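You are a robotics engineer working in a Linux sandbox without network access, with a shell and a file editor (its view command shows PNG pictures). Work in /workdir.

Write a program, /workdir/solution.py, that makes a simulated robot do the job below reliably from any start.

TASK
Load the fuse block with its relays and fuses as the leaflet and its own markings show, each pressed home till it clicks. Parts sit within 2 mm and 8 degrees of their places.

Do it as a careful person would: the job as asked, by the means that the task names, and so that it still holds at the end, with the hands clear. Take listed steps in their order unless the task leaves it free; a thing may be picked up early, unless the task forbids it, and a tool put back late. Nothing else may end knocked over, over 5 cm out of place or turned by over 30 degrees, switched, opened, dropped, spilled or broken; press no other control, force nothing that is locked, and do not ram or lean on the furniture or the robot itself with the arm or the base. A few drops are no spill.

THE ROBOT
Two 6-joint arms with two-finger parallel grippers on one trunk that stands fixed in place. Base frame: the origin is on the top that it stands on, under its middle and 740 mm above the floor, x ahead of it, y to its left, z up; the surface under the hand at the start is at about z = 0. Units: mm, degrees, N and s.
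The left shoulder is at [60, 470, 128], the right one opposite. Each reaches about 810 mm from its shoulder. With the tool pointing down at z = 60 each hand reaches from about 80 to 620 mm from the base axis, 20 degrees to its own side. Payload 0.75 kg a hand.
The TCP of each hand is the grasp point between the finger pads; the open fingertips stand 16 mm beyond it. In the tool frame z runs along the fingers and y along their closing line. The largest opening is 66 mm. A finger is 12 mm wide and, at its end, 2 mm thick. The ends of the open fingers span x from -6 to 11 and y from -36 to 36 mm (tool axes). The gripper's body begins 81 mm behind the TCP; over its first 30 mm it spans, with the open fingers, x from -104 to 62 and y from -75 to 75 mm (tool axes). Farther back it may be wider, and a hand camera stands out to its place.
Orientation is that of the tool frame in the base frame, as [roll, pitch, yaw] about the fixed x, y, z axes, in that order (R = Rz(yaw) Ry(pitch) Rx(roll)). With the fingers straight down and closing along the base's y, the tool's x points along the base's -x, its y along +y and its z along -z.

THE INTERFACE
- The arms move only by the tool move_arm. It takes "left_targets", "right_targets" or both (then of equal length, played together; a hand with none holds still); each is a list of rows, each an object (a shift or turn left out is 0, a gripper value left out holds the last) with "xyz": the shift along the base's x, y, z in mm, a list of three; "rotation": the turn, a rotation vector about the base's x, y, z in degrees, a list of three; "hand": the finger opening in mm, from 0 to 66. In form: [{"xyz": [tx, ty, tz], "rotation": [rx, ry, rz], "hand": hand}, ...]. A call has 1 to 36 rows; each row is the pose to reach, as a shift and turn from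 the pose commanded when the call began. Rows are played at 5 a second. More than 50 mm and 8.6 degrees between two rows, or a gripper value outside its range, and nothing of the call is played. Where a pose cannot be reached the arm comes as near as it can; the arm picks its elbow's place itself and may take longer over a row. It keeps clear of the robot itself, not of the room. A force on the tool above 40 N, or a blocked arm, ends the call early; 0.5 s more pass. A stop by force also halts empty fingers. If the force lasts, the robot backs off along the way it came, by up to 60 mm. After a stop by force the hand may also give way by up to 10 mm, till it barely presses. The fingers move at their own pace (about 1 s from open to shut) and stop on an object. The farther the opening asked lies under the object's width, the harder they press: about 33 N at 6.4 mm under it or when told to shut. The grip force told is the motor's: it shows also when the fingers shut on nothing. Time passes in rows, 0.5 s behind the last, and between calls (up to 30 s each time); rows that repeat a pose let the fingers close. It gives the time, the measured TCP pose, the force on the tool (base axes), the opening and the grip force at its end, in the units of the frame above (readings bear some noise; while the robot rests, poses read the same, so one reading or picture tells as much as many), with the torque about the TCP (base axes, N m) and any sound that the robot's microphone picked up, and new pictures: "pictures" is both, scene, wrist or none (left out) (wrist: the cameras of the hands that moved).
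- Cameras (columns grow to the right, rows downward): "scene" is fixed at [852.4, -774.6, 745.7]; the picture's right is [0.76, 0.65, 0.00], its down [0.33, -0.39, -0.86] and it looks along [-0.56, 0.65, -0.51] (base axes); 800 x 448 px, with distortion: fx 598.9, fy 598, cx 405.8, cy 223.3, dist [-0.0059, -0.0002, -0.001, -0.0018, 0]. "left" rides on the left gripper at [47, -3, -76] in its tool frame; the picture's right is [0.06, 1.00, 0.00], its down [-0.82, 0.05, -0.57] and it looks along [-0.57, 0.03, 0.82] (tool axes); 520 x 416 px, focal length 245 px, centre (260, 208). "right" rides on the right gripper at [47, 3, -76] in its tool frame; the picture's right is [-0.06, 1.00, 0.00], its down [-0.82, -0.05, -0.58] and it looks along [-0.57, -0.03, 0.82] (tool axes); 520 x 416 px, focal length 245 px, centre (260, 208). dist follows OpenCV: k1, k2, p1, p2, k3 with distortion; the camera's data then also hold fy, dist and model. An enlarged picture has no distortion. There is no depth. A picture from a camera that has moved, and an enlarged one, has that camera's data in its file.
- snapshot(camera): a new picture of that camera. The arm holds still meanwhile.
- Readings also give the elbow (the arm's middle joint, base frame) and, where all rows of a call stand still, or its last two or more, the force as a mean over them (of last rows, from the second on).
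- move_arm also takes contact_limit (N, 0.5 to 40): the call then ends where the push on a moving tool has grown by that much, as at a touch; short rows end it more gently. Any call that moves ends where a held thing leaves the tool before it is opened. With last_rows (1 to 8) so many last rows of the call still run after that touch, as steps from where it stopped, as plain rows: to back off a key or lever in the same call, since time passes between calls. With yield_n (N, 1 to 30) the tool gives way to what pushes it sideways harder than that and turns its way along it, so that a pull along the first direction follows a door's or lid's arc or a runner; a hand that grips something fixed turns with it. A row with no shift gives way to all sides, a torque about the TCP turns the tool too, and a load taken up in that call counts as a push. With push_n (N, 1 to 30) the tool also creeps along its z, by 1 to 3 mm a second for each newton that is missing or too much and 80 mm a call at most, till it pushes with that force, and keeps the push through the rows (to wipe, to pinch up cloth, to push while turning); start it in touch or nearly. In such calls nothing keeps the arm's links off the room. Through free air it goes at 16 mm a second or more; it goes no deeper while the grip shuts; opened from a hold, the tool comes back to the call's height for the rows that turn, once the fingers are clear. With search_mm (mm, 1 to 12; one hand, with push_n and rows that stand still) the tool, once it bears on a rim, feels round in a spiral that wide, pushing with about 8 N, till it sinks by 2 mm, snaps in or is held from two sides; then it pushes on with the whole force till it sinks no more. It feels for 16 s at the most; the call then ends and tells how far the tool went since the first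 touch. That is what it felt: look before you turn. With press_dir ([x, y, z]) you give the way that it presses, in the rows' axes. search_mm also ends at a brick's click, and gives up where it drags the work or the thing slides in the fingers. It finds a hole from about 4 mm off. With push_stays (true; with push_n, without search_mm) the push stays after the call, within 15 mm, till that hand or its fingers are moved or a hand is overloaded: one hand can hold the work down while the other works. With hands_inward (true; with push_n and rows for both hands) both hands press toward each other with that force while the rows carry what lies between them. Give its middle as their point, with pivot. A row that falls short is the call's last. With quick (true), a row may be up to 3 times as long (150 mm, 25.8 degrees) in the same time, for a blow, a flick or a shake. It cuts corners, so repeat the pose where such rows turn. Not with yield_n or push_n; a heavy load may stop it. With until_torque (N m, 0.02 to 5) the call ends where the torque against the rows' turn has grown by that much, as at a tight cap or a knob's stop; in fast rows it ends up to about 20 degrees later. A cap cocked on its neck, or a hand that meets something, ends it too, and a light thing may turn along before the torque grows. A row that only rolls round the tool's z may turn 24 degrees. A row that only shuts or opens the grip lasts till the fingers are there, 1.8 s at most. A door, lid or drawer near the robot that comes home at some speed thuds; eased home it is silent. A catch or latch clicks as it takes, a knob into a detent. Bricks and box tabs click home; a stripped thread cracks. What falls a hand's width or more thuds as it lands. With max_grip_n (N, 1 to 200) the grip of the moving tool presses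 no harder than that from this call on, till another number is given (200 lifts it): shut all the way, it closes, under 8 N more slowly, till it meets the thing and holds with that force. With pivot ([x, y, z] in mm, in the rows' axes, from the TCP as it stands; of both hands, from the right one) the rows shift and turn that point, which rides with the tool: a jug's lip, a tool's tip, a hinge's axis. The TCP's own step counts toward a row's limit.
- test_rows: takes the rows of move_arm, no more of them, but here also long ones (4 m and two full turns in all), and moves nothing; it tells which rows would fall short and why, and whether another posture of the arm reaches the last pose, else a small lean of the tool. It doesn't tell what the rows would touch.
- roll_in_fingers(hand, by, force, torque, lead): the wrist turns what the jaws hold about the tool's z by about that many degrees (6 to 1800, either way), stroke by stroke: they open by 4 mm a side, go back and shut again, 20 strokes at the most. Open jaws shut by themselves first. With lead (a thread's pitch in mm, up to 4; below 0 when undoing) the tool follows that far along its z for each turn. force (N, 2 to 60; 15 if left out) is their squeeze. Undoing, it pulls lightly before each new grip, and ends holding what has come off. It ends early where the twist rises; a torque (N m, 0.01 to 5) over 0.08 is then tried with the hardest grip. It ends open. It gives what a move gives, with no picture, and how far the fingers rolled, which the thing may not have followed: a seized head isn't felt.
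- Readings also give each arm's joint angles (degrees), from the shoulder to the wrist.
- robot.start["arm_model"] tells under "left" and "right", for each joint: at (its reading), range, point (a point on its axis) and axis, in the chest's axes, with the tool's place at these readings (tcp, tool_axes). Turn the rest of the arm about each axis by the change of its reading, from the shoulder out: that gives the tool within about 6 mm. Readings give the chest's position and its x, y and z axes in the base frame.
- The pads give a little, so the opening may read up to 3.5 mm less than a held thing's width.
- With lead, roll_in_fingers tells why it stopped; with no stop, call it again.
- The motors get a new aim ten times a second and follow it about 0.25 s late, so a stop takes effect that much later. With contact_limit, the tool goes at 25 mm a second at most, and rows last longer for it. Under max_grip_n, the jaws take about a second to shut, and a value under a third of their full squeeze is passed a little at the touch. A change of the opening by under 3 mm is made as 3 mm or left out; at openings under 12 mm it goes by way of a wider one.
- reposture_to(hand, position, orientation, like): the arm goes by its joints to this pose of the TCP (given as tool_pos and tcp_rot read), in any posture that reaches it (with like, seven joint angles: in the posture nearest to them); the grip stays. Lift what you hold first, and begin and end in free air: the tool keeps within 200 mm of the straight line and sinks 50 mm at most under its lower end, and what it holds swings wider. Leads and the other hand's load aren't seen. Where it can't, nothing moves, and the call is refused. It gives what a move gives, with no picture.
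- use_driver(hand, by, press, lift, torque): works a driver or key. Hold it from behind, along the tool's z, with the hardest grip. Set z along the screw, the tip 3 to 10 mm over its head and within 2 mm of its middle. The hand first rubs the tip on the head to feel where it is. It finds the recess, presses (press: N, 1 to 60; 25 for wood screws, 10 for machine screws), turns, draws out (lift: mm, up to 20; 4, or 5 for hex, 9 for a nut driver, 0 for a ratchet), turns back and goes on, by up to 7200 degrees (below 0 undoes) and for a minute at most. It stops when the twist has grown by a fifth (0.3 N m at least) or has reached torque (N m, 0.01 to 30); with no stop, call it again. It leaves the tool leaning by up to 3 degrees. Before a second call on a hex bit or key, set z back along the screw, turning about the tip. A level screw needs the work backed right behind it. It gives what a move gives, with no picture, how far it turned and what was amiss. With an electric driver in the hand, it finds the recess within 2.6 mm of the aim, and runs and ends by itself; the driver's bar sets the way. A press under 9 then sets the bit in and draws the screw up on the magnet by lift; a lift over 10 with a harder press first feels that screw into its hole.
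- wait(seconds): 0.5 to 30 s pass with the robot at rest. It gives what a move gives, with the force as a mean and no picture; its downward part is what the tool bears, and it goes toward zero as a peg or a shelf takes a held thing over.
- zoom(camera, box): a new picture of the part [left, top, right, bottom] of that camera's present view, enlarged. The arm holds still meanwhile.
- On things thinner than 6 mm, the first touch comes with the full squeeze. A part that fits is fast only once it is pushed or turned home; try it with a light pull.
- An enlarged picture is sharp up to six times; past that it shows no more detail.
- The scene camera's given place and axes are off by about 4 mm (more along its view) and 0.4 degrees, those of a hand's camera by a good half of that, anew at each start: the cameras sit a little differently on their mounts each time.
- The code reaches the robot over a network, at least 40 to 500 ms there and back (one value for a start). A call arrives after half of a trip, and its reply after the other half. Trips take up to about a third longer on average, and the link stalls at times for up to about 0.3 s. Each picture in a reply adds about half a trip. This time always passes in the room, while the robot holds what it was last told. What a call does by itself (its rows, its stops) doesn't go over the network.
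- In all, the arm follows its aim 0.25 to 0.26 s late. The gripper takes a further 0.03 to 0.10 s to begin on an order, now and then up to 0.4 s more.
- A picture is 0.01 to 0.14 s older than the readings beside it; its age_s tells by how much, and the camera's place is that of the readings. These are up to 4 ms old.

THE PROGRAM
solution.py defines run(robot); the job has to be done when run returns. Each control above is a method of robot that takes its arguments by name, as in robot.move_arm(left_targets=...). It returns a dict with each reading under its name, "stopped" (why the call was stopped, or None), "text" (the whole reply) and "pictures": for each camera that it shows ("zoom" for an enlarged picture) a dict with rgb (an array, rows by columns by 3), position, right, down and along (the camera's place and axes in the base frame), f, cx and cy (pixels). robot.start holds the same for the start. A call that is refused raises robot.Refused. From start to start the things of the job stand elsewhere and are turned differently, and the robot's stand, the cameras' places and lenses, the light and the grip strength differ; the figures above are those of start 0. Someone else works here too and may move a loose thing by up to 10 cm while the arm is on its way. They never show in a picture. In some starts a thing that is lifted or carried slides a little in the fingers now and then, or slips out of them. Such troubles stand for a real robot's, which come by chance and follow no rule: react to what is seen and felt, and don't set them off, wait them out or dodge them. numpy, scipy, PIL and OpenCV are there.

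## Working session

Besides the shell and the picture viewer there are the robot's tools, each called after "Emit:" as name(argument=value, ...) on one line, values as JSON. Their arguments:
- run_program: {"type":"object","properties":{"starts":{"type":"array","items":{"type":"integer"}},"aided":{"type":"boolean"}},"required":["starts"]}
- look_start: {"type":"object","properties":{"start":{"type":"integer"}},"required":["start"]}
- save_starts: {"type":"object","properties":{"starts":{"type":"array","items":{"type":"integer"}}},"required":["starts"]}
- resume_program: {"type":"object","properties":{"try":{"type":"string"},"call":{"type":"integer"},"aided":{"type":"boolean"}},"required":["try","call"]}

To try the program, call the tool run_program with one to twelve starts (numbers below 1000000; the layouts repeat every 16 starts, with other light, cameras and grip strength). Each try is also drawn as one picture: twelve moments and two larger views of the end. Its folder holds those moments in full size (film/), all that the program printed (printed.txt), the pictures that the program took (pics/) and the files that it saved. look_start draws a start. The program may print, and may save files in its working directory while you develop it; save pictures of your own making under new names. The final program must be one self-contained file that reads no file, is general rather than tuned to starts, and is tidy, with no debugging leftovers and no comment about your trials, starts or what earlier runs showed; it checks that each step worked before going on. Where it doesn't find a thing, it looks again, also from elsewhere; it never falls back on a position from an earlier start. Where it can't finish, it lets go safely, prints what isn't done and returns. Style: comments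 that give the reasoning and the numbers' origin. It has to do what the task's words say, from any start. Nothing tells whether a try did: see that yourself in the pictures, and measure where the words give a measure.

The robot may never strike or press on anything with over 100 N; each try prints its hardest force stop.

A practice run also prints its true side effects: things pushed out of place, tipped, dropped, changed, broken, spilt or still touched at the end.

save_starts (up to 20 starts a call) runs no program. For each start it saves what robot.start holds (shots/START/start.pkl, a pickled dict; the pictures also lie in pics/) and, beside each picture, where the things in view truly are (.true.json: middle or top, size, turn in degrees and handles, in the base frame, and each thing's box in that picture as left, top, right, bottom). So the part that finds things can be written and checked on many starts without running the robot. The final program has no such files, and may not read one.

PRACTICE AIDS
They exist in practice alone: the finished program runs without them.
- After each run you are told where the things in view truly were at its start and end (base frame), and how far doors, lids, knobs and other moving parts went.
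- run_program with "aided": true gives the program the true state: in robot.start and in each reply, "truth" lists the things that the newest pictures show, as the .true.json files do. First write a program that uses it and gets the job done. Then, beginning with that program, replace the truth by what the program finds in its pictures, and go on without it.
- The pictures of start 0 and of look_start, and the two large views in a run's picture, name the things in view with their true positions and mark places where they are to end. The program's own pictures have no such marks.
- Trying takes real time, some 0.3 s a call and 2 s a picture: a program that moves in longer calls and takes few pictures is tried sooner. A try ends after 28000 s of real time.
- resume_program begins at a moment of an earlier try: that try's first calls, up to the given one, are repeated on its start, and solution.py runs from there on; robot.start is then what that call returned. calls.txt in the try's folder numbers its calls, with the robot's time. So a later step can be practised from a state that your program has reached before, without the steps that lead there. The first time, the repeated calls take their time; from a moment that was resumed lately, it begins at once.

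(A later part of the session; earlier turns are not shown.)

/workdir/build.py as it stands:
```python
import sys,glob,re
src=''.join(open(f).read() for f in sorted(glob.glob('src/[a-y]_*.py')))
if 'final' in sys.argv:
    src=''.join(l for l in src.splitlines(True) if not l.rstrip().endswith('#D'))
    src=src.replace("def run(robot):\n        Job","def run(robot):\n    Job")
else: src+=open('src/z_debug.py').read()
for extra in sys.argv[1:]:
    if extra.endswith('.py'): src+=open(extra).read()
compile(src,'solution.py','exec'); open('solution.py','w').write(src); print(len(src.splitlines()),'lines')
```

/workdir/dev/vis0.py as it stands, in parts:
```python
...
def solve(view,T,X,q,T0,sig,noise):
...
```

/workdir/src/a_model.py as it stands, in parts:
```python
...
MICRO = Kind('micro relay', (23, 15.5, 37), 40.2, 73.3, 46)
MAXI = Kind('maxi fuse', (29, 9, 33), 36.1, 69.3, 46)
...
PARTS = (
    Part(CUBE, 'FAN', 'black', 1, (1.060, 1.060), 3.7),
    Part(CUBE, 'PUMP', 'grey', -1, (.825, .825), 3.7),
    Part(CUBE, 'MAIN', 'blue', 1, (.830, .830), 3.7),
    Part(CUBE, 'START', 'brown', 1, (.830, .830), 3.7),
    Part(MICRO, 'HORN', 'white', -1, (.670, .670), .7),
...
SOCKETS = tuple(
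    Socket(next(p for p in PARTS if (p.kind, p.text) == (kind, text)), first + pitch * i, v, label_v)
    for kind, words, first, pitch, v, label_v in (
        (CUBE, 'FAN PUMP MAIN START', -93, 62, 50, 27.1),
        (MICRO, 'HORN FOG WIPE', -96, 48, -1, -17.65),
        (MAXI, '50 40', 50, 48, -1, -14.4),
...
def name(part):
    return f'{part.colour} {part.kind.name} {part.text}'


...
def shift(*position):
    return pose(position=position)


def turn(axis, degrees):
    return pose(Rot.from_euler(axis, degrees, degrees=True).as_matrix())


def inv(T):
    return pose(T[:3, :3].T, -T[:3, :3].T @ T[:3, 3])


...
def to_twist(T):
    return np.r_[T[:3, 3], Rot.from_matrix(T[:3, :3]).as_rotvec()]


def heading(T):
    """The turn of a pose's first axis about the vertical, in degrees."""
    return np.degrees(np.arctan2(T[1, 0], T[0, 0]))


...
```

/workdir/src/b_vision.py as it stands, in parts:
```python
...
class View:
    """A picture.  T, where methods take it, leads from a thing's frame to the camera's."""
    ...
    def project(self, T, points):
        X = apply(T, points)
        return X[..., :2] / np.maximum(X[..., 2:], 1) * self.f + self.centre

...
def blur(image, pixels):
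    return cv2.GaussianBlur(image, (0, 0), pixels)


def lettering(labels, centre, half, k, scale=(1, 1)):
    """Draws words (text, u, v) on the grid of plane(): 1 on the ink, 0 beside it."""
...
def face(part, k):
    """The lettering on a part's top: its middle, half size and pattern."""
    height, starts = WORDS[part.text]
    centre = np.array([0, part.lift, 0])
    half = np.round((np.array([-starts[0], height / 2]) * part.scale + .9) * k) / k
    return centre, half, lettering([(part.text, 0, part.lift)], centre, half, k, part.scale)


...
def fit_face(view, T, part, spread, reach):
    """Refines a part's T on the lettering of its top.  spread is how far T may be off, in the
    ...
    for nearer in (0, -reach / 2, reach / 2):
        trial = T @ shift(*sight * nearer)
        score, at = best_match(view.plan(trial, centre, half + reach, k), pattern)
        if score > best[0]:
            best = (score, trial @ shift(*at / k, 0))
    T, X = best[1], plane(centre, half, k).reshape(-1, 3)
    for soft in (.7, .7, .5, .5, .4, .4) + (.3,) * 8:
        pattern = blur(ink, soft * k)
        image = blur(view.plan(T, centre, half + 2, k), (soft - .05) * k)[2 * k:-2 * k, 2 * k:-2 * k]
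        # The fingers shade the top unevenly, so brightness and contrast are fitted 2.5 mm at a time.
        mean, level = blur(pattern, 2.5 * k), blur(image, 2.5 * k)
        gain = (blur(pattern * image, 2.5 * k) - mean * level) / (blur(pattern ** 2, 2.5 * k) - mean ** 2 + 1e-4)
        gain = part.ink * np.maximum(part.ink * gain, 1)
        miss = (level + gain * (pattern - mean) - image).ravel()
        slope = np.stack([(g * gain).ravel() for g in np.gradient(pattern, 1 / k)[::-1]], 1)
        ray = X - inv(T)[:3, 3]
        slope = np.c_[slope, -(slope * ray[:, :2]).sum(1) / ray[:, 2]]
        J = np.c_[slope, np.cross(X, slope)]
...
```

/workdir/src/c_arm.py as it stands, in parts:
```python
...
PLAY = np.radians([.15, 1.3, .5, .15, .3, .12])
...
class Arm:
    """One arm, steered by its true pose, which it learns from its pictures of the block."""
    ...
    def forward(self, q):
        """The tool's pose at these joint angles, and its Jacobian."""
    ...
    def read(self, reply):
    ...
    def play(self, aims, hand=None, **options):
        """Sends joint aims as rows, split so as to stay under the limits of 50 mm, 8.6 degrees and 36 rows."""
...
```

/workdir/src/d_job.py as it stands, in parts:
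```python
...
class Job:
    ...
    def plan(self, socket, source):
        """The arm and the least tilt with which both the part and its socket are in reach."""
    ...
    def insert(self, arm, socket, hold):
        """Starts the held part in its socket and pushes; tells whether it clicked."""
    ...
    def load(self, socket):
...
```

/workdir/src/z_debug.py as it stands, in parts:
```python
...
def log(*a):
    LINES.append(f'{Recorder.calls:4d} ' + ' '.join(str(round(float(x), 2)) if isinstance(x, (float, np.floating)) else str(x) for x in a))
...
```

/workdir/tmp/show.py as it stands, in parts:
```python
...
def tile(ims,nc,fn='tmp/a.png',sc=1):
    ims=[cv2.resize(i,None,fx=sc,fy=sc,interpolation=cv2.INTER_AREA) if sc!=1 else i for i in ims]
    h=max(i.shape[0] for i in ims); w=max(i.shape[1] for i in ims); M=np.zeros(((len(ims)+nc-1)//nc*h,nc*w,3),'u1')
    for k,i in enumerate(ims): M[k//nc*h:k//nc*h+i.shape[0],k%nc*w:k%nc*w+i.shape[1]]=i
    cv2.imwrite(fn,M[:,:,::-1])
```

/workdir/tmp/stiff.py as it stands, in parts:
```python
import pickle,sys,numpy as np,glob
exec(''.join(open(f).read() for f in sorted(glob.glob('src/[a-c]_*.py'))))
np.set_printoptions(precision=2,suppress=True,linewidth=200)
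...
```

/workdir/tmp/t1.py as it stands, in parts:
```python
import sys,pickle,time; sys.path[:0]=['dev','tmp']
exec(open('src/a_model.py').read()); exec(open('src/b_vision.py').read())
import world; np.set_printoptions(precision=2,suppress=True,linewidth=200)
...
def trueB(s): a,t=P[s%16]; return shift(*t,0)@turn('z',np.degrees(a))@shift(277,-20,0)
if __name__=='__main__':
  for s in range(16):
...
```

View /workdir/tmp/a.png

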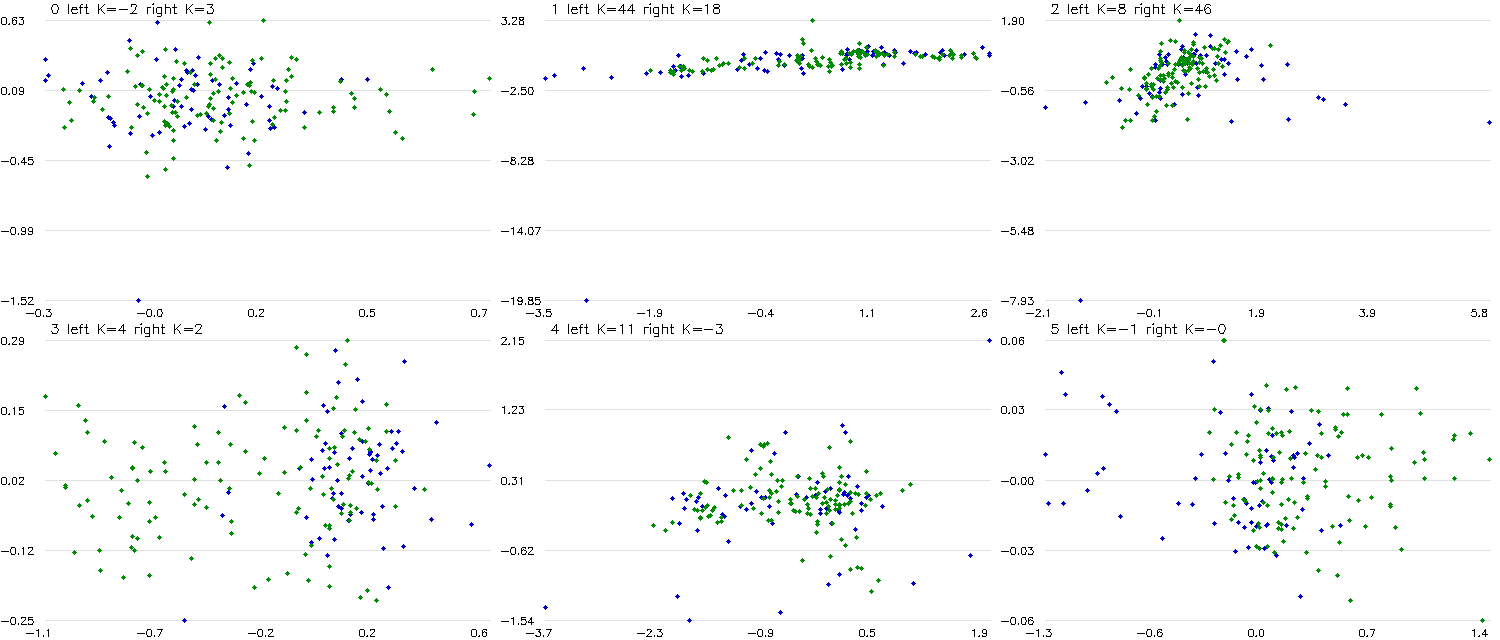

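```bash
cd /workdir && cat > dev/exp_push.py <<'E'

def run(robot):
    import pickle
    L=pickle.load(open('/workdir/runs/010_start4/log.pkl','rb'))
    class R: start=L[0]['r']
    arm=Arm(R,'left'); arm.robot=robot
    r=robot.wait(seconds=.5); arm.read(r); arm.aim=arm.q.copy(); q0=arm.q.copy(); T0=arm.forward(q0)[0]
    K=np.array([350,390,350,60,60,60.])
    def go(F,M=(0,0,0)):
        J=arm.forward(arm.q)[1]; tau=J.T@np.r_[np.array(F)/1000,M]
        aim=arm.q+tau/K+PLAY*np.clip(tau/K/.001,-1,1)
        arm.play([(aim+arm.aim)/2,aim,aim,aim]); r=LAST[0]
        w=np.r_[np.array(r['left_ft_force'])/1000,r['left_moment']]
        print(F,'e',np.degrees(arm.aim-arm.q),'tau',-J.T@w,'F',w[:3]*1000,'M',w[3:],'d',(arm.forward(arm.q)[0]-T0)[:3,3],arm.clicked,arm.halted)
    for f in (4,8,12,16,20,24,28,31,34):
        go((0,0,-f))
        if arm.halted: break
    for F in ((0,0,-15),(6,0,-15),(-6,0,-15),(0,6,-15),(0,-6,-15),(0,0,-15),(0,0,-5),(0,0,0)): go(F)
LAST=[0]
def remark(arm,reply): LAST[0]=reply
E
python build.py dev/exp_push.py
```

```text
916 lines
```

Emit:
resume_program(try="010_start4", call=44)

```text
start 4: the program ran to its end; ended at 120 s after 17 calls; force stops 1, the hardest at 40 N; side effects: fb relay3 is still touched; picture: runs/011_start4/film.png
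truly, at the start (base frame, mm): black cube relay middle [205.0, 229.0, 22.0], turned -83.0 degrees; grey cube relay middle [255.0, 234.0, 22.0], turned -83.0 degrees; blue cube relay middle [211.0, 175.0, 22.0], turned -83.0 degrees; brown cube relay middle [261.0, 181.0, 22.0], turned -83.0 degrees; white micro relay middle [162.0, 169.0, 22.0], turned -83.0 degrees; green micro relay middle [106.0, 217.0, 22.0], turned -83.0 degrees; black micro relay middle [155.0, 223.0, 22.0], turned -83.0 degrees; red maxi fuse middle [277.0, -267.0, 20.0], turned -83.0 degrees; orange maxi fuse middle [317.0, -262.0, 20.0], turned -83.0 degrees; yellow maxi fuse middle [283.0, -320.0, 20.0], turned -83.0 degrees; blue maxi fuse middle [323.0, -316.0, 20.0], turned -83.0 degrees; pink cartridge fuse middle [197.0, -276.0, 24.0], turned -83.0 degrees; green cartridge fuse middle [237.0, -271.0, 24.0], turned -83.0 degrees; blue cartridge fuse middle [158.0, -280.0, 24.0], turned -83.0 degrees; red cartridge fuse middle [243.0, -325.0, 24.0], turned -83.0 degrees; yellow cartridge fuse middle [164.0, -334.0, 24.0], turned -83.0 degrees
truly, at the end (base frame, mm): black cube relay middle [205.0, 229.0, 22.0], turned -83.0 degrees; grey cube relay middle [255.0, 234.0, 22.0], turned -83.0 degrees; blue cube relay middle [211.0, 175.0, 22.0], turned -83.0 degrees; brown cube relay middle [276.0, -135.0, 57.0], turned -83.0 degrees; white micro relay middle [162.0, 169.0, 22.0], turned -83.0 degrees; green micro relay middle [106.0, 217.0, 22.0], turned -83.0 degrees; black micro relay middle [155.0, 223.0, 22.0], turned -83.0 degrees; red maxi fuse middle [277.0, -267.0, 20.0], turned -83.0 degrees; orange maxi fuse middle [317.0, -262.0, 20.0], turned -83.0 degrees; yellow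 maxi fuse middle [283.0, -320.0, 20.0], turned -83.0 degrees; blue maxi fuse middle [323.0, -316.0, 20.0], turned -83.0 degrees; pink cartridge fuse middle [197.0, -276.0, 24.0], turned -83.0 degrees; green cartridge fuse middle [237.0, -271.0, 24.0], turned -83.0 degrees; blue cartridge fuse middle [158.0, -280.0, 24.0], turned -83.0 degrees; red cartridge fuse middle [243.0, -325.0, 24.0], turned -83.0 degrees; yellow cartridge fuse middle [164.0, -334.0, 24.0], turned -83.0 degrees
0.05 -0.02] d [0.1 0.2 0. ] False None
(0, 0, -12) e [ 0.    2.42  1.23 -0.4   1.12 -0.  ] tau [-0.05  9.04  7.26 -0.43  3.22 -0.  ] F [ 3.4 -9.6 12.7] M [-0.41 -0.11  0.03] d [0.1 0.2 0. ] False None
(0, 0, -16) e [ 0.04  2.9   1.23 -0.47  1.42  0.05] tau [ 1.18 13.12 10.04 -0.22  4.04  0.  ] F [  6.1 -11.3  19.1] M [-0.28 -0.08  0.02] d [ 0.3  1.  -0.3] False None
(0, 0, -20) e [-0.04  3.29  1.4  -0.39  1.69  0.19] tau [-0.9  10.74  8.96 -0.71  4.18  0.08] F [  3.5 -13.4  14.8] M [-0.57 -0.18 -0.04] d [ 0.   1.9 -1. ] False None
(0, 0, -24) e [ 0.01  3.61  1.74 -0.64  2.04  0.03] tau [-0.67 13.92 11.86 -0.86  5.56 -0.05] F [  5.7 -18.9  19.4] M [-0.53 -0.13  0.08] d [ 0.   2.2 -1.3] False None
(0, 0, -28) e [-0.    4.04  1.87 -0.73  2.47  0.21] tau [ 0.14 15.93 13.71 -0.61  6.48 -0.02] F [  8.1 -21.8  22.2] M [-0.52 -0.25  0.1 ] d [-0.1  2.3 -1.5] False None
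(0, 0, -31) e [0. 0. 0. 0. 0. 0.] tau [-0.22 -1.18 -0.97 -0.01 -0.35 -0.05] F [-1.1  1.6 -1.9] M [-0.11 -0.08  0.08] d [-0.3  2.3 -1.8] False stopped in row 3 (left hand): the force on the tool passed its limit at 40 N (the readings are from after the stop); the commanded pose is now the measured one
(0, 0, -15) e [-0.03  2.79  1.25 -0.34  1.42 -0.07] tau [-0.38 12.08 10.19 -0.52  4.5   0.07] F [  5.4 -16.2  17.4] M [-0.07 -0.11 -0.04] d [-0.3  2.5 -1.7] False None
(6, 0, -15) e [-0.82  2.82  1.02 -1.12  1.22 -0.09] tau [-2.99 11.98 10.42 -1.44  4.69  0.02] F [  2.2 -19.3  17.2] M [-0.09  0.1  -0.07] d [-0.3  2.4 -1.8] False None
(-6, 0, -15) e [0.83 3.19 0.53 0.48 2.6  0.28] tau [3.1  7.66 9.68 0.79 6.25 0.04] F [ 13.9 -24.2   9. ] M [-0.24 -0.49  0.14] d [-0.3  2.9 -1.6] False None
(0, 6, -15) e [-0.37  2.88  1.3  -0.85  2.69  0.11] tau [-1.6  11.23 12.93 -1.08  7.54 -0.07] F [  9.3 -32.9  14.4] M [-0.21 -0.05  0.08] d [-0.3  2.7 -1.6] False None
(0, -6, -15) e [ 0.34  3.11  0.22  0.22  1.36 -0.05] tau [ 0.54 11.69  9.51 -0.25  3.89 -0.01] F [  5.7 -13.2  17.3] M [ 0.09 -0.06  0.04] d [-0.5  2.9 -1.8] False None
(0, 0, -15) e [-0.01  2.97  0.8  -0.47  2.03  0.04] tau [-0.23 11.58 10.8  -0.51  5.15  0.02] F [  7.  -20.1  16.4] M [ 0.02 -0.07  0.01] d [-0.5  2.9 -1.9] False None
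(0, 0, -5) e [-0.    1.74  0.86 -0.24  0.64 -0.01] tau [ 0.16  6.42  4.98 -0.19  1.92 -0.02] F [ 2.3 -5.7  9.5] M [-0.05 -0.05  0.04] d [-0.5  2.8 -1.9] False None
(0, 0, 0) e [-0.09 -0.04  0.1   0.25 -0.09 -0.12] tau [-0.63 -3.98 -1.5  -0.04  0.35  0.02] F [ 0.6 -4.5 -6.8] M [-0.06 -0.05  0.  ] d [-0.7  2.7 -1.9] False None
```

```bash
cd /workdir && cat > dev/exp_push.py <<'E'

def run(robot):
    import pickle
    L=pickle.load(open('/workdir/runs/010_start4/log.pkl','rb'))
    class R: start=L[0]['r']
    arm=Arm(R,'left'); arm.robot=robot
    r=robot.wait(seconds=.5); arm.read(r); arm.aim=arm.q.copy(); q0=arm.q.copy(); T0=arm.forward(q0)[0]
    def go(tag,rows,**k):
        r=robot.move_arm(left_targets=rows,**k); arm.read(r)
        note=[l for l in r['text'].split('\n') if not l.startswith(('left_', 'right_', 'chest', 't:')) and 'joints allow' not in l]
        print(tag,r['t'],'F',np.array(r['left_ft_force']),'M',np.array(r['left_moment']),'d',(arm.forward(arm.q)[0]-T0)[:3,3],np.degrees(to_twist(arm.forward(arm.q)[0]@inv(T0))[3:]),note)
        return arm.clicked
    for f in (10,20,25,30,30):
        if go(f'yield {f}',[{}]*10,push_n=f,yield_n=1,press_dir=[0,0,-1]): break
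    go('limit',[{'xyz':[0,0,-3]}],contact_limit=.5)
    go('still',[{}]*2)
E
python build.py dev/exp_push.py
```

```text
912 lines
```

Emit:
resume_program(try="010_start4", call=44)

```text
start 4: the program ran to its end; ended at 105 s after 6 calls; force stops 0; side effects: fb relay3 is still touched; picture: runs/012_start4/film.png
truly, at the start (base frame, mm): black cube relay middle [205.0, 229.0, 22.0], turned -83.0 degrees; grey cube relay middle [255.0, 234.0, 22.0], turned -83.0 degrees; blue cube relay middle [211.0, 175.0, 22.0], turned -83.0 degrees; brown cube relay middle [261.0, 181.0, 22.0], turned -83.0 degrees; white micro relay middle [162.0, 169.0, 22.0], turned -83.0 degrees; green micro relay middle [106.0, 217.0, 22.0], turned -83.0 degrees; black micro relay middle [155.0, 223.0, 22.0], turned -83.0 degrees; red maxi fuse middle [277.0, -267.0, 20.0], turned -83.0 degrees; orange maxi fuse middle [317.0, -262.0, 20.0], turned -83.0 degrees; yellow maxi fuse middle [283.0, -320.0, 20.0], turned -83.0 degrees; blue maxi fuse middle [323.0, -316.0, 20.0], turned -83.0 degrees; pink cartridge fuse middle [197.0, -276.0, 24.0], turned -83.0 degrees; green cartridge fuse middle [237.0, -271.0, 24.0], turned -83.0 degrees; blue cartridge fuse middle [158.0, -280.0, 24.0], turned -83.0 degrees; red cartridge fuse middle [243.0, -325.0, 24.0], turned -83.0 degrees; yellow cartridge fuse middle [164.0, -334.0, 24.0], turned -83.0 degrees
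truly, at the end (base frame, mm): black cube relay middle [205.0, 229.0, 22.0], turned -83.0 degrees; grey cube relay middle [255.0, 234.0, 22.0], turned -83.0 degrees; blue cube relay middle [211.0, 175.0, 22.0], turned -83.0 degrees; brown cube relay middle [276.0, -136.0, 55.0], turned -83.0 degrees; white micro relay middle [162.0, 169.0, 22.0], turned -83.0 degrees; green micro relay middle [106.0, 217.0, 22.0], turned -83.0 degrees; black micro relay middle [155.0, 223.0, 22.0], turned -83.0 degrees; red maxi fuse middle [277.0, -267.0, 20.0], turned -83.0 degrees; orange maxi fuse middle [317.0, -262.0, 20.0], turned -83.0 degrees; yellow maxi fuse middle [283.0, -320.0, 20.0], turned -83.0 degrees; blue maxi fuse middle [323.0, -316.0, 20.0], turned -83.0 degrees; pink cartridge fuse middle [197.0, -276.0, 24.0], turned -83.0 degrees; green cartridge fuse middle [237.0, -271.0, 24.0], turned -83.0 degrees; blue cartridge fuse middle [158.0, -280.0, 24.0], turned -83.0 degrees; red cartridge fuse middle [243.0, -325.0, 24.0], turned -83.0 degrees; yellow cartridge fuse middle [164.0, -334.0, 24.0], turned -83.0 degrees
yield 10 96.5 F [-4.  11.6 14.7] M [0.19 0.06 0.04] d [ 0.3 -0.5 -0.1] [ 0.19  0.11 -0.04] []
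yield 20 99.3 F [-2.3  4.4 16. ] M [0.21 0.06 0.09] d [ 0.2 -0.1 -1.4] [-0.68 -0.25 -0.12] []
yield 25 102.2 F [-0.8  5.4 26.1] M [0.17 0.14 0.  ] d [-0.3  0.2 -2.9] [-1.76 -0.45 -0.18] ['heard: snap']
limit 103.3 F [-0.8  2.4  1.5] M [-0.15 -0.12 -0.03] d [-0.4  0.  -3. ] [-1.76 -0.45 -0.18] ["stopped in row 1 (left hand): the force on the tool changed by as much as was asked; the commanded pose now lies on the row's line, as far along as the tool got"]
still 104.6 F [-1.1  2.3  1.1] M [-0.07 -0.08  0.04] d [-0.4  0.  -3. ] [-1.76 -0.45 -0.18] []
```

```bash
cd /workdir && cat tmp/show.py; cat > tmp/held.py <<'E'
import pickle,sys,numpy as np,glob
exec(''.join(open(f).read() for f in sorted(glob.glob('src/[a-c]_*.py'))))
np.set_printoptions(precision=2,suppress=True,linewidth=200)
sys.path.insert(0,'tmp'); from show import tile
BY={name(p):p for p in PARTS}
def view(e):
    p=e['pic']; return View(dict(rgb=cv2.imdecode(p['jpg'],1),f=p['f'],cx=p['cx'],cy=p['cy'],right=[1,0,0],down=[0,1,0],along=[0,0,1],position=[0,0,0]))
def overlay(v,T,part,txt=''):
    im=v.rgb.copy(); a,b,_=np.array(part.kind.size)/2
    cv2.polylines(im,[np.round(v.project(T,[[-a,-b,0],[a,-b,0],[a,b,0],[-a,b,0]])*16).astype('i4')],True,(255,0,255),1,cv2.LINE_AA,4)
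    cv2.putText(im,txt,(5,20),0,.7,(0,255,0),2); return im
if __name__=='__main__':
    L=pickle.load(open(sys.argv[1]+'/log.pkl','rb')); want=list(map(int,sys.argv[2:])); ims=[]
    for e in L:
        if e['kind'] in('held','face') and e['call'] in want:
            v=view(e); T=e['seen'] if e['kind']=='face' else inv(e['mount'])@e['new']
            ims.append(overlay(v,T,BY[e['part']],f"{e['call']} {e['share']:.2f}"))
    tile(ims,4,'tmp/a.png',.75)
E
python tmp/held.py runs/010_start4 355 361 372 378 304 334 41 285 406 437 512 182
```

```text
import sys,pickle,cv2,numpy as np
def tile(ims,nc,fn='tmp/a.png',sc=1):
    ims=[cv2.resize(i,None,fx=sc,fy=sc,interpolation=cv2.INTER_AREA) if sc!=1 else i for i in ims]
    h=max(i.shape[0] for i in ims); w=max(i.shape[1] for i in ims); M=np.zeros(((len(ims)+nc-1)//nc*h,nc*w,3),'u1')
    for k,i in enumerate(ims): M[k//nc*h:k//nc*h+i.shape[0],k%nc*w:k%nc*w+i.shape[1]]=i
    cv2.imwrite(fn,M[:,:,::-1])
```

View /workdir/tmp/a.png

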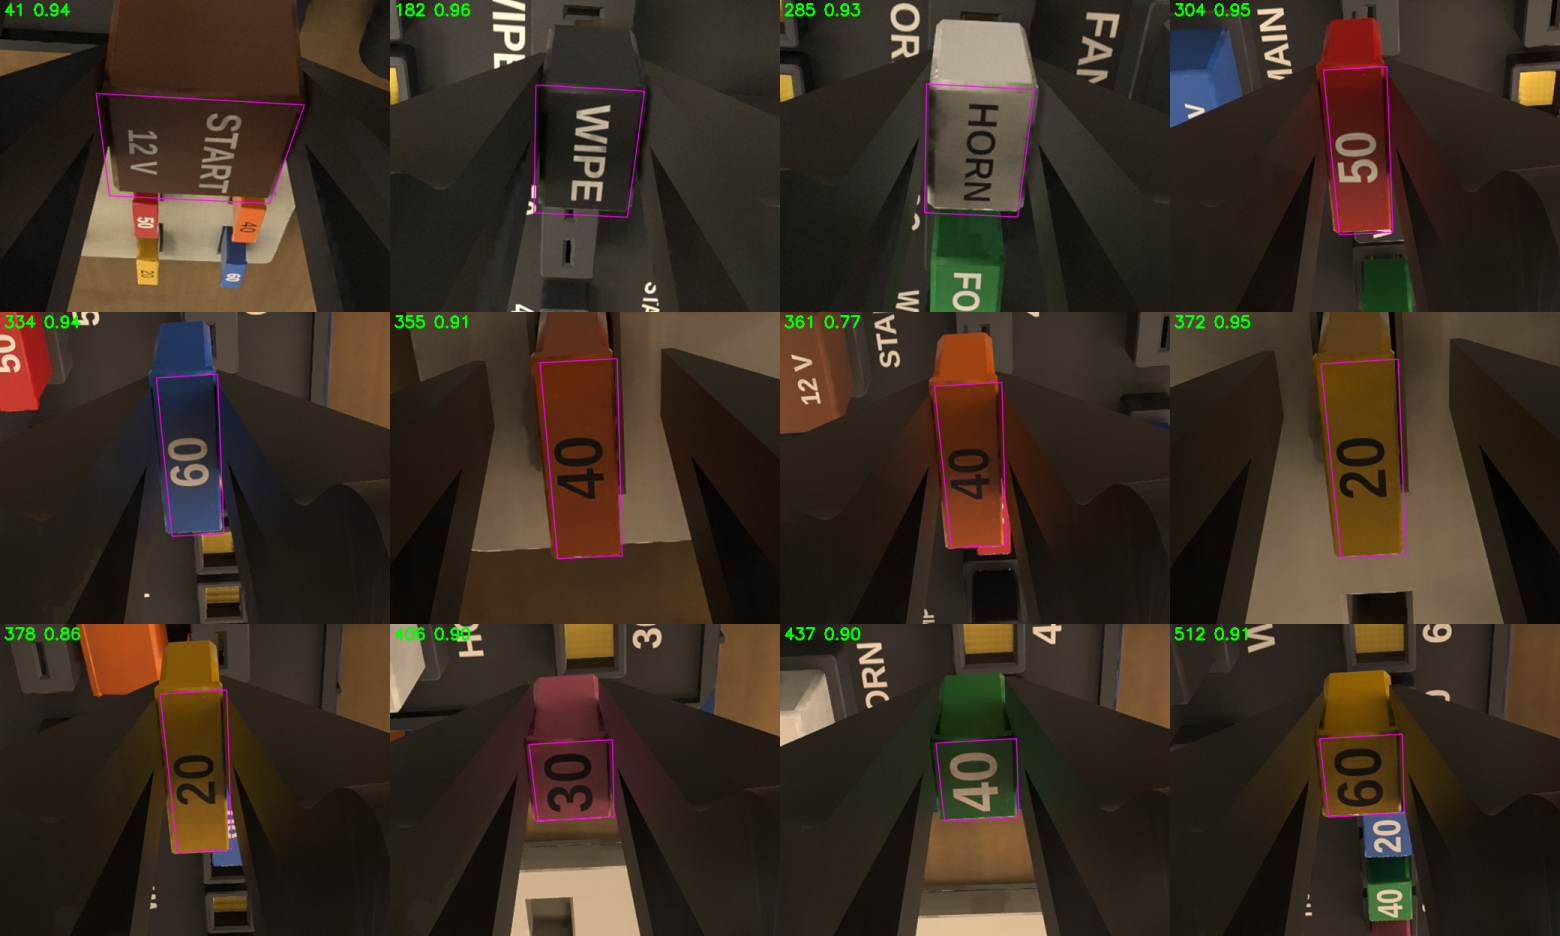

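```bash
cd /workdir && cat > tmp/rect.py <<'E'
exec(open('tmp/held.py').read().split("if __name__")[0])
L=pickle.load(open(sys.argv[1]+'/log.pkl','rb')); ims=[]; last={}
for e in L:
    if e['kind']=='face' and e['share']>.8:
        P=e['camera']@e['seen']
        print(e['call'],e['part'].ljust(26),round(e['share'],2),P[:3,3]-[0,0,BY[e['part']].kind.stored if abs(P[0,3])>150 else BY[e['part']].kind.seated],np.degrees(to_twist(P)[3:]),'dist',round(np.linalg.norm(e['seen'][:3,3]))) if len(sys.argv)>2 else 0
        if abs(P[0,3])>150 and e['part'] not in last: last[e['part']]=e
for n,e in last.items():
    p=BY[n]; v=view(e); k=10; im=v.plan(e['seen'],(0,0,0),(17,17),k,v.rgb)[::-1].copy(); im=np.clip(im*(200/np.percentile(im,99)),0,255).astype('u1')
    a,b,_=np.array(p.kind.size)/2
    cv2.rectangle(im,(int(170-a*k),int(170-b*k)),(int(170+a*k),int(170+b*k)),(255,0,255),1)
    ink=lettering([(p.text,0,p.lift)],(0,0),(17,17),k,p.scale)[::-1]
    im[cv2.Canny((ink*255).astype('u1'),100,200)>0]=(0,255,0); ims.append(im)
tile(ims,5,'tmp/a.png',.9)
E
python tmp/rect.py runs/010_start4 1 | awk '{print}' | cut -c1-120
```

```text
22 brown cube relay START     0.96 [-224.94   71.47    0.47] [-0.24  0.71 -0.22] dist 119
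24 brown cube relay START     0.96 [-224.75   71.38    0.06] [-0.27  0.32 -0.23] dist 107
26 brown cube relay START     0.96 [-225.16   71.48    0.36] [-0.03  0.44 -0.26] dist 91
48 brown cube relay START     0.95 [93.12 49.8   3.99] [-0.26  2.11  0.14] dist 105
59 brown cube relay START     0.96 [90.74 49.4   2.61] [ 0.22 -1.9  -0.08] dist 99
70 brown cube relay START     0.93 [90.98 49.25  2.22] [ 0.37 -2.16 -0.44] dist 86
86 blue cube relay MAIN       0.94 [-224.14   23.28    0.54] [ 0.13  0.47 -0.29] dist 123
88 blue cube relay MAIN       0.93 [-224.16   23.23    0.41] [ 0.13  0.41 -0.29] dist 110
90 blue cube relay MAIN       0.94 [-224.04   22.92    0.38] [ 0.14  0.21 -0.34] dist 89
92 blue cube relay MAIN       0.94 [-224.21   24.05    0.11] [ 0.13  0.12 -0.55] dist 89
120 blue cube relay MAIN       0.94 [30.58 49.32  3.03] [ 0.79 -0.52 -0.47] dist 95
131 blue cube relay MAIN       0.82 [32.36 50.17 -2.11] [-0.61 -2.41 -0.93] dist 107
141 black cube relay FAN       0.92 [-279.37   30.24   -0.87] [ 0.82 -1.   -0.04] dist 111
143 black cube relay FAN       0.94 [-279.5    29.89    0.58] [0.99 0.87 0.  ] dist 108
145 black cube relay FAN       0.94 [-279.67   29.29    0.96] [ 1.08  0.9  -0.03] dist 87
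162 black cube relay FAN       0.94 [-93.25  49.94   0.54] [1.08 0.48 0.38] dist 103
166 black micro relay WIPE     0.97 [-279.94  -25.37    0.69] [-0.2   0.05 -0.01] dist 123
168 black micro relay WIPE     0.96 [-279.93  -25.53    0.95] [-0.21  0.1  -0.08] dist 109
170 black micro relay WIPE     0.96 [-280.01  -25.62    0.81] [ 0.03  0.1  -0.08] dist 88
187 black micro relay WIPE     0.97 [-0.34 -1.49  0.3 ] [-0.33 -0.5   0.05] dist 104
191 green micro relay FOG      0.97 [-280.78  -73.1    -0.6 ] [-0.05 -0.79  0.07] dist 127
193 green micro relay FOG      0.97 [-280.55  -73.2    -0.49] [ 0.18 -0.85  0.02] dist 109
195 green micro relay FOG      0.96 [-280.61  -73.21   -0.08] [ 0.49 -0.78  0.06] dist 88
226 green micro relay FOG      0.97 [-47.09  -0.99   2.93] [-0.29 -0.28 -0.2 ] dist 105
237 green micro relay FOG      0.97 [-46.12  -0.1    0.17] [-1.99  0.56  0.07] dist 109
248 green micro relay FOG      0.97 [-47.24  -1.4   -0.66] [-0.01 -0.04  0.29] dist 109
264 white micro relay HORN     0.93 [-226.33  -26.92   -0.99] [ 2.02 -1.67 -0.46] dist 96
266 white micro relay HORN     0.95 [-225.57  -23.91   -1.85] [-0.17 -1.53 -0.46] dist 109
268 white micro relay HORN     0.94 [-225.42  -23.87   -1.41] [-0.   -1.43 -0.37] dist 87
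270 white micro relay HORN     0.94 [-225.05  -23.91   -1.79] [ 0.15 -1.42 -0.13] dist 88
290 white micro relay HORN     0.95 [-94.34  -1.29  -3.31] [ 0.44 -2.83 -0.2 ] dist 109
294 red maxi fuse 50           0.97 [221.63  36.99   0.35] [ 0.01  0.88 -0.43] dist 121
296 red maxi fuse 50           0.96 [221.57  36.64   0.37] [ 0.07  0.67 -0.49] dist 114
298 red maxi fuse 50           0.96 [221.83  36.65   0.36] [-0.13  0.44 -0.34] dist 94
321 red maxi fuse 50           0.97 [49.66 -1.87  0.05] [-0.21  0.79 -0.27] dist 114
324 blue maxi fuse 60          0.97 [275.93  74.66  -0.52] [-0.66  1.68 -0.11] dist 126
326 blue maxi fuse 60          0.96 [275.96  74.5   -0.42] [-0.37  1.51 -0.17] dist 111
328 blue maxi fuse 60          0.96 [275.5   74.4   -0.72] [-0.54  1.5  -0.03] dist 94
348 blue maxi fuse 60          0.97 [ 49.34 -49.73  -0.57] [-1.41  2.17  0.24] dist 115
351 orange maxi fuse 40        0.91 [221.54  75.56  -0.82] [ 0.18  0.2  -0.59] dist 124
353 orange maxi fuse 40        0.91 [221.34  75.36  -0.67] [ 0.17  0.29 -0.43] dist 113
355 orange maxi fuse 40        0.91 [221.53  75.54  -0.57] [ 0.14  0.15 -0.71] dist 93
368 yellow maxi fuse 20        0.94 [275.25  35.37  -0.65] [-0.08  0.21 -0.01] dist 129
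370 yellow maxi fuse 20        0.95 [275.61  35.66  -0.59] [-0.01  0.08  0.13] dist 114
372 yellow maxi fuse 20        0.95 [275.87  35.48  -0.33] [-0.05  0.08 -0.06] dist 92
392 yellow maxi fuse 20        0.95 [ 97.4  -49.71  -0.58] [-0.13  0.16  0.04] dist 110
396 pink cartridge fuse 30     0.93 [222.65 -44.52  -0.22] [-0.14  0.02 -0.07] dist 124
398 pink cartridge fuse 30     0.93 [222.9  -44.56  -0.31] [-0.11  0.18 -0.07] dist 113
400 pink cartridge fuse 30     0.93 [222.68 -44.81   0.06] [-0.1   0.02 -0.15] dist 92
423 pink cartridge fuse 30     0.93 [-103.95  -49.6     0.17] [-0.11 -0.29  0.26] dist 106
427 green cartridge fuse 40    0.95 [222.71  -3.99   1.28] [-0.06  0.32 -0.13] dist 128
429 green cartridge fuse 40    0.93 [222.93  -3.78   1.02] [-0.18  0.27 -0.11] dist 112
431 green cartridge fuse 40    0.92 [222.65  -3.62   0.19] [-0.25  0.46 -0.21] dist 94
451 green cartridge fuse 40    0.94 [-79.8  -49.65   0.54] [-0.24  0.36  0.3 ] dist 109
455 blue cartridge fuse 20     0.97 [223.8 -83.5   0.9] [ 0.03  0.46 -0.07] dist 128
457 blue cartridge fuse 20     0.97 [223.68 -83.61   0.72] [-0.2   0.35 -0.13] dist 113
459 blue cartridge fuse 20     0.96 [223.41 -83.55   0.62] [-0.14  0.04 -0.04] dist 92
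473 blue cartridge fuse 20     0.96 [-55.74 -49.63   0.68] [-0.57  0.61  0.46] dist 107
477 red cartridge fuse 50      0.97 [276.6   -3.21   0.74] [-0.55  0.65 -0.11] dist 127
479 red cartridge fuse 50      0.96 [276.36  -3.39   0.66] [-0.61  0.56 -0.08] dist 113
481 red cartridge fuse 50      0.95 [276.56  -3.22   0.06] [-0.63  0.64 -0.08] dist 92
498 red cartridge fuse 50      0.96 [-31.68 -49.68   0.8 ] [-0.51  0.49  0.24] dist 107
502 yellow cartridge fuse 60   0.93 [277.26 -83.2    0.6 ] [-0.66  1.13  0.36] dist 128
504 yellow cartridge fuse 60   0.93 [277.27 -83.19   0.33] [-0.58  1.32  0.38] dist 114
506 yellow cartridge fuse 60   0.93 [277.25 -83.37   0.22] [-0.71  1.21  0.45] dist 92
532 yellow cartridge fuse 60   0.93 [ -8.22 -49.66  -0.18] [-1.24  2.24  0.29] dist 109
536 pink cartridge fuse 30     0.93 [276.68 -43.09  -0.08] [-0.16  0.08  0.06] dist 128
538 pink cartridge fuse 30     0.93 [276.66 -42.88  -0.04] [-0.18  0.09  0.08] dist 113
540 pink cartridge fuse 30     0.93 [276.77 -42.8    0.14] [-0.19  0.09  0.13] dist 92
560 pink cartridge fuse 30     0.93 [ 15.99 -49.64   0.11] [-0.25  0.13  0.  ] dist 108
```

View /workdir/tmp/a.png

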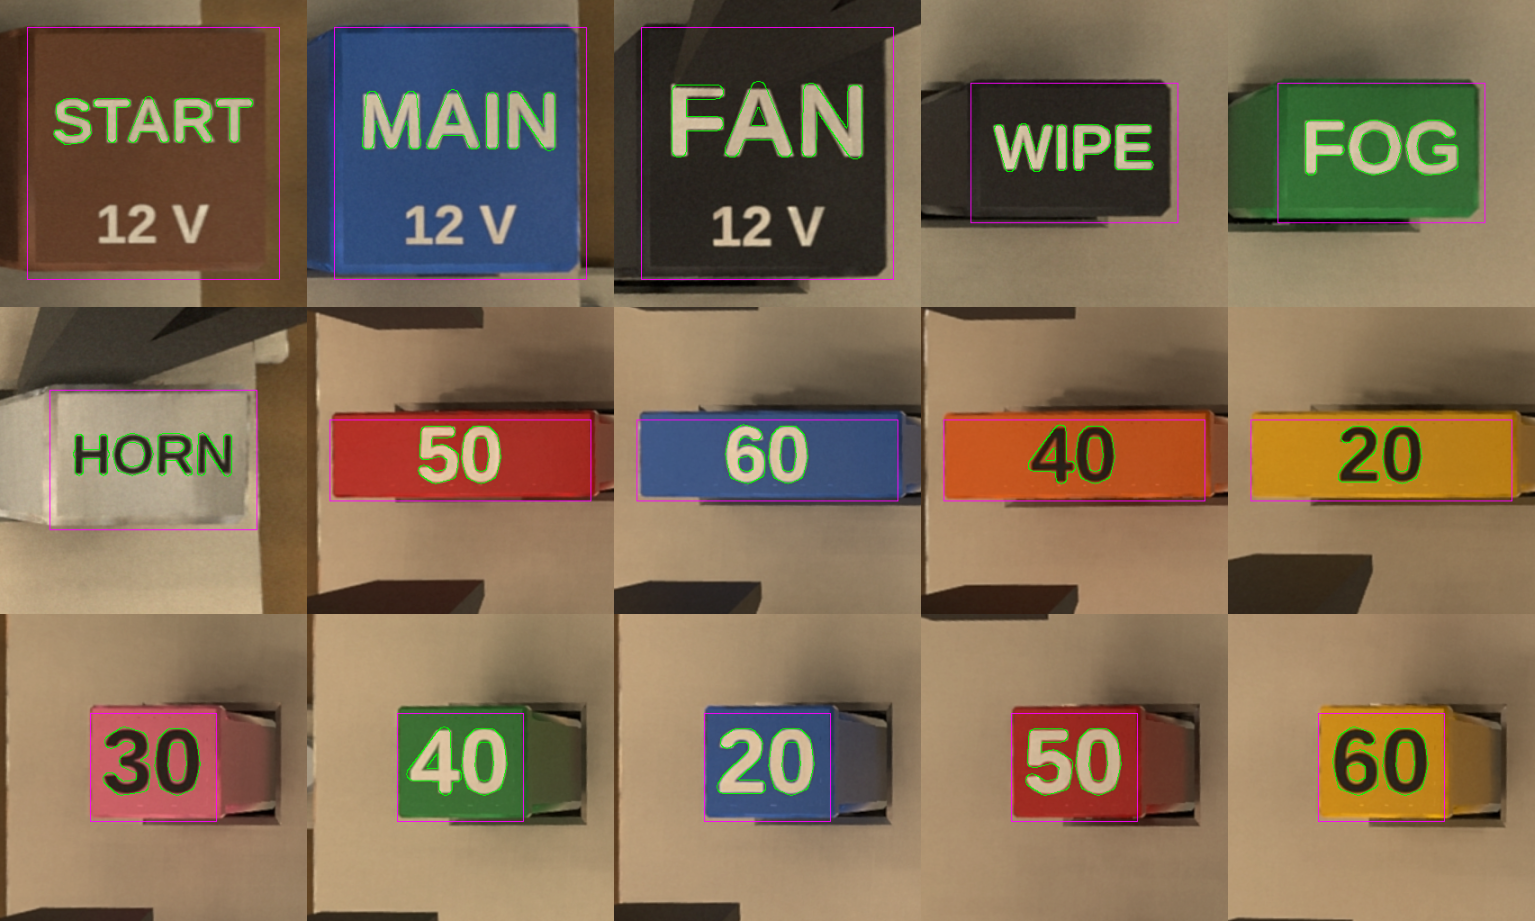

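```bash
cd /workdir && python - <<'E'
s=open('src/b_vision.py').read()
s=s.replace("""        image = blur(view.plan(T, centre, half + 2, k), (soft - .05) * k)[2 * k:-2 * k, 2 * k:-2 * k]
""","""        image = blur(view.plan(T, centre, half, k), (soft - .05) * k)
""")
s=s.replace("* part.scale + .9) * k) / k","* part.scale + .8) * k) / k")
open('src/b_vision.py','w').write(s)
s=open('src/a_model.py').read()
s=s.replace(", 3.7),",", 3.5),")
import re
s=re.sub(r"(Part\(MICRO.*), \.7\),",r"\1, .3),",s); s=re.sub(r"(Part\((MAXI|CART).*), \.7\),",r"\1, 0),",s)
open('src/a_model.py','w').write(s)
E
cat > tmp/cal.py <<'E'
exec(open('tmp/held.py').read().split("if __name__")[0])
from collections import defaultdict
E=defaultdict(list)
for run in sys.argv[1:]:
    L=pickle.load(open(run+'/log.pkl','rb')); lastseat={}
    for e in L:
        if e['kind']=='face' and e['share']>.85:
            P=e['camera']@e['seen']
            if abs(P[0,3])>150: E[e['part']].append(e)
            else: lastseat[e['part']]=e
    for n,e in lastseat.items():
        if (e['camera']@e['seen'])[2,3]<BY[n].kind.seated+1.5 and not('010' in run and ('START' in n or 'MAIN' in n)): E[n].append(e)
def resid(part,es):
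    out=[]
    for e in es:
        v=e.setdefault('v',view(e)); P=e['camera']@e['seen']; seated=abs(P[0,3])<150
        z=part.kind.seated if seated else part.kind.stored
        T=inv(e['camera'])@shift(P[0,3],P[1,3],z)@turn('z',heading(P))
        T,sh=fit_face(v,T,part,(8,8,8,.3,10,5),3); P=e['camera']@T
        sgn=np.sign(e['camera'][0,3]-P[0,3]); s=min(SOCKETS,key=lambda s:np.hypot(s.u-P[0,3],s.v-P[1,3]))
        out.append([P[2,3]-z,np.degrees(to_twist(P)[4])*sgn,sh,seated,P[0,3]-s.u,P[1,3]-s.v,heading(P)])
    return np.array(out)
for part in PARTS:
    es=E[name(part)][-24:]
    if not es: continue
    x=np.array(part.scale); r0=resid(part,es)
    f=lambda x:np.median(resid(part._replace(scale=tuple(x)),es)[:,:2],0)
    J=np.array([(f(x*(1+d))-f(x*(1-d)))/2/.02 for d in np.eye(2)*.02]).T
    for _ in range(2): x=x*(1-np.linalg.solve(J,f(x)))
    r=resid(part._replace(scale=tuple(x)),es); S=r[r[:,3]>0]
    print(name(part).ljust(25),len(es),'was',r0[:,:3].mean(0),'-> (%.3f, %.3f)'%tuple(x),'sd',r[:,:2].std(0),'share',r[:,2].mean().round(3),'seat',S[:,[0,1,4,5,6]].mean(0) if len(S) else '')
E
time python tmp/cal.py runs/010_start4
```

```text
black cube relay FAN      4 was [ 0.33 -0.25  0.93] -> (1.061, 1.070) sd [0.87 1.03] share 0.934 seat [-0.26  0.49  0.15  0.2   0.25]
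blue cube relay MAIN      4 was [ 0.47 -0.42  0.93] -> (0.831, 0.837) sd [0.16 0.16] share 0.934 seat 
brown cube relay START    3 was [ 0.34 -0.52  0.96] -> (0.825, 0.835) sd [0.19 0.15] share 0.964 seat 
white micro relay HORN    5 was [-2.4   2.59  0.94] -> (0.666, 0.649) sd [0.47 0.33] share 0.943 seat [-1.05  0.58  0.59  0.02 -0.13]
green micro relay FOG     4 was [-0.56  0.81  0.96] -> (0.792, 0.786) sd [0.14 0.45] share 0.97 seat [ 0.02 -0.96  0.44 -0.04  0.37]
black micro relay WIPE    4 was [0.71 0.05 0.96] -> (0.665, 0.667) sd [0.31 0.29] share 0.965 seat [-0.49  0.65  0.06 -0.05  0.05]
yellow maxi fuse 20       4 was [-0.51  0.21  0.95] -> (0.826, 0.825) sd [0.08 0.15] share 0.947 seat [-0.02  0.01 -0.27 -0.04  0.  ]
orange maxi fuse 40       3 was [-0.87  0.67  0.92] -> (0.827, 0.821) sd [0.1  0.23] share 0.913 seat 
red maxi fuse 50          4 was [0.12 1.07 0.96] -> (0.838, 0.831) sd [0.12 0.25] share 0.964 seat [-0.07 -0.15 -0.39 -0.17 -0.32]
blue maxi fuse 60         4 was [-1.17  2.95  0.96] -> (0.840, 0.819) sd [0.21 0.16] share 0.962 seat [ 0.34 -0.29 -0.26 -0.07 -0.01]
blue cartridge fuse 20    4 was [0.72 0.48 0.97] -> (0.972, 0.967) sd [0.05 0.17] share 0.969 seat [ 0.01  0.05 -0.06  0.09  0.36]
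pink cartridge fuse 30    7 was [-0.    0.11  0.93] -> (0.961, 0.960) sd [0.17 0.11] share 0.929 seat [ 0.22 -0.02  0.05  0.05 -0.03]
green cartridge fuse 40   4 was [0.65 0.64 0.94] -> (0.973, 0.967) sd [0.3  0.21] share 0.941 seat [-0.19 -0.18 -0.15  0.08  0.25]
red cartridge fuse 50     4 was [0.47 0.87 0.96] -> (0.973, 0.964) sd [0.26 0.2 ] share 0.961 seat [ 0.32 -0.35  0.08  0.04  0.15]
yellow cartridge fuse 60  4 was [-0.39  2.78  0.93] -> (0.978, 0.955) sd [0.07 0.09] share 0.929 seat [-0.14  0.16 -0.2   0.04  0.07]
real	0m18.547s
user	0m15.626s
sys	0m0.527s
```

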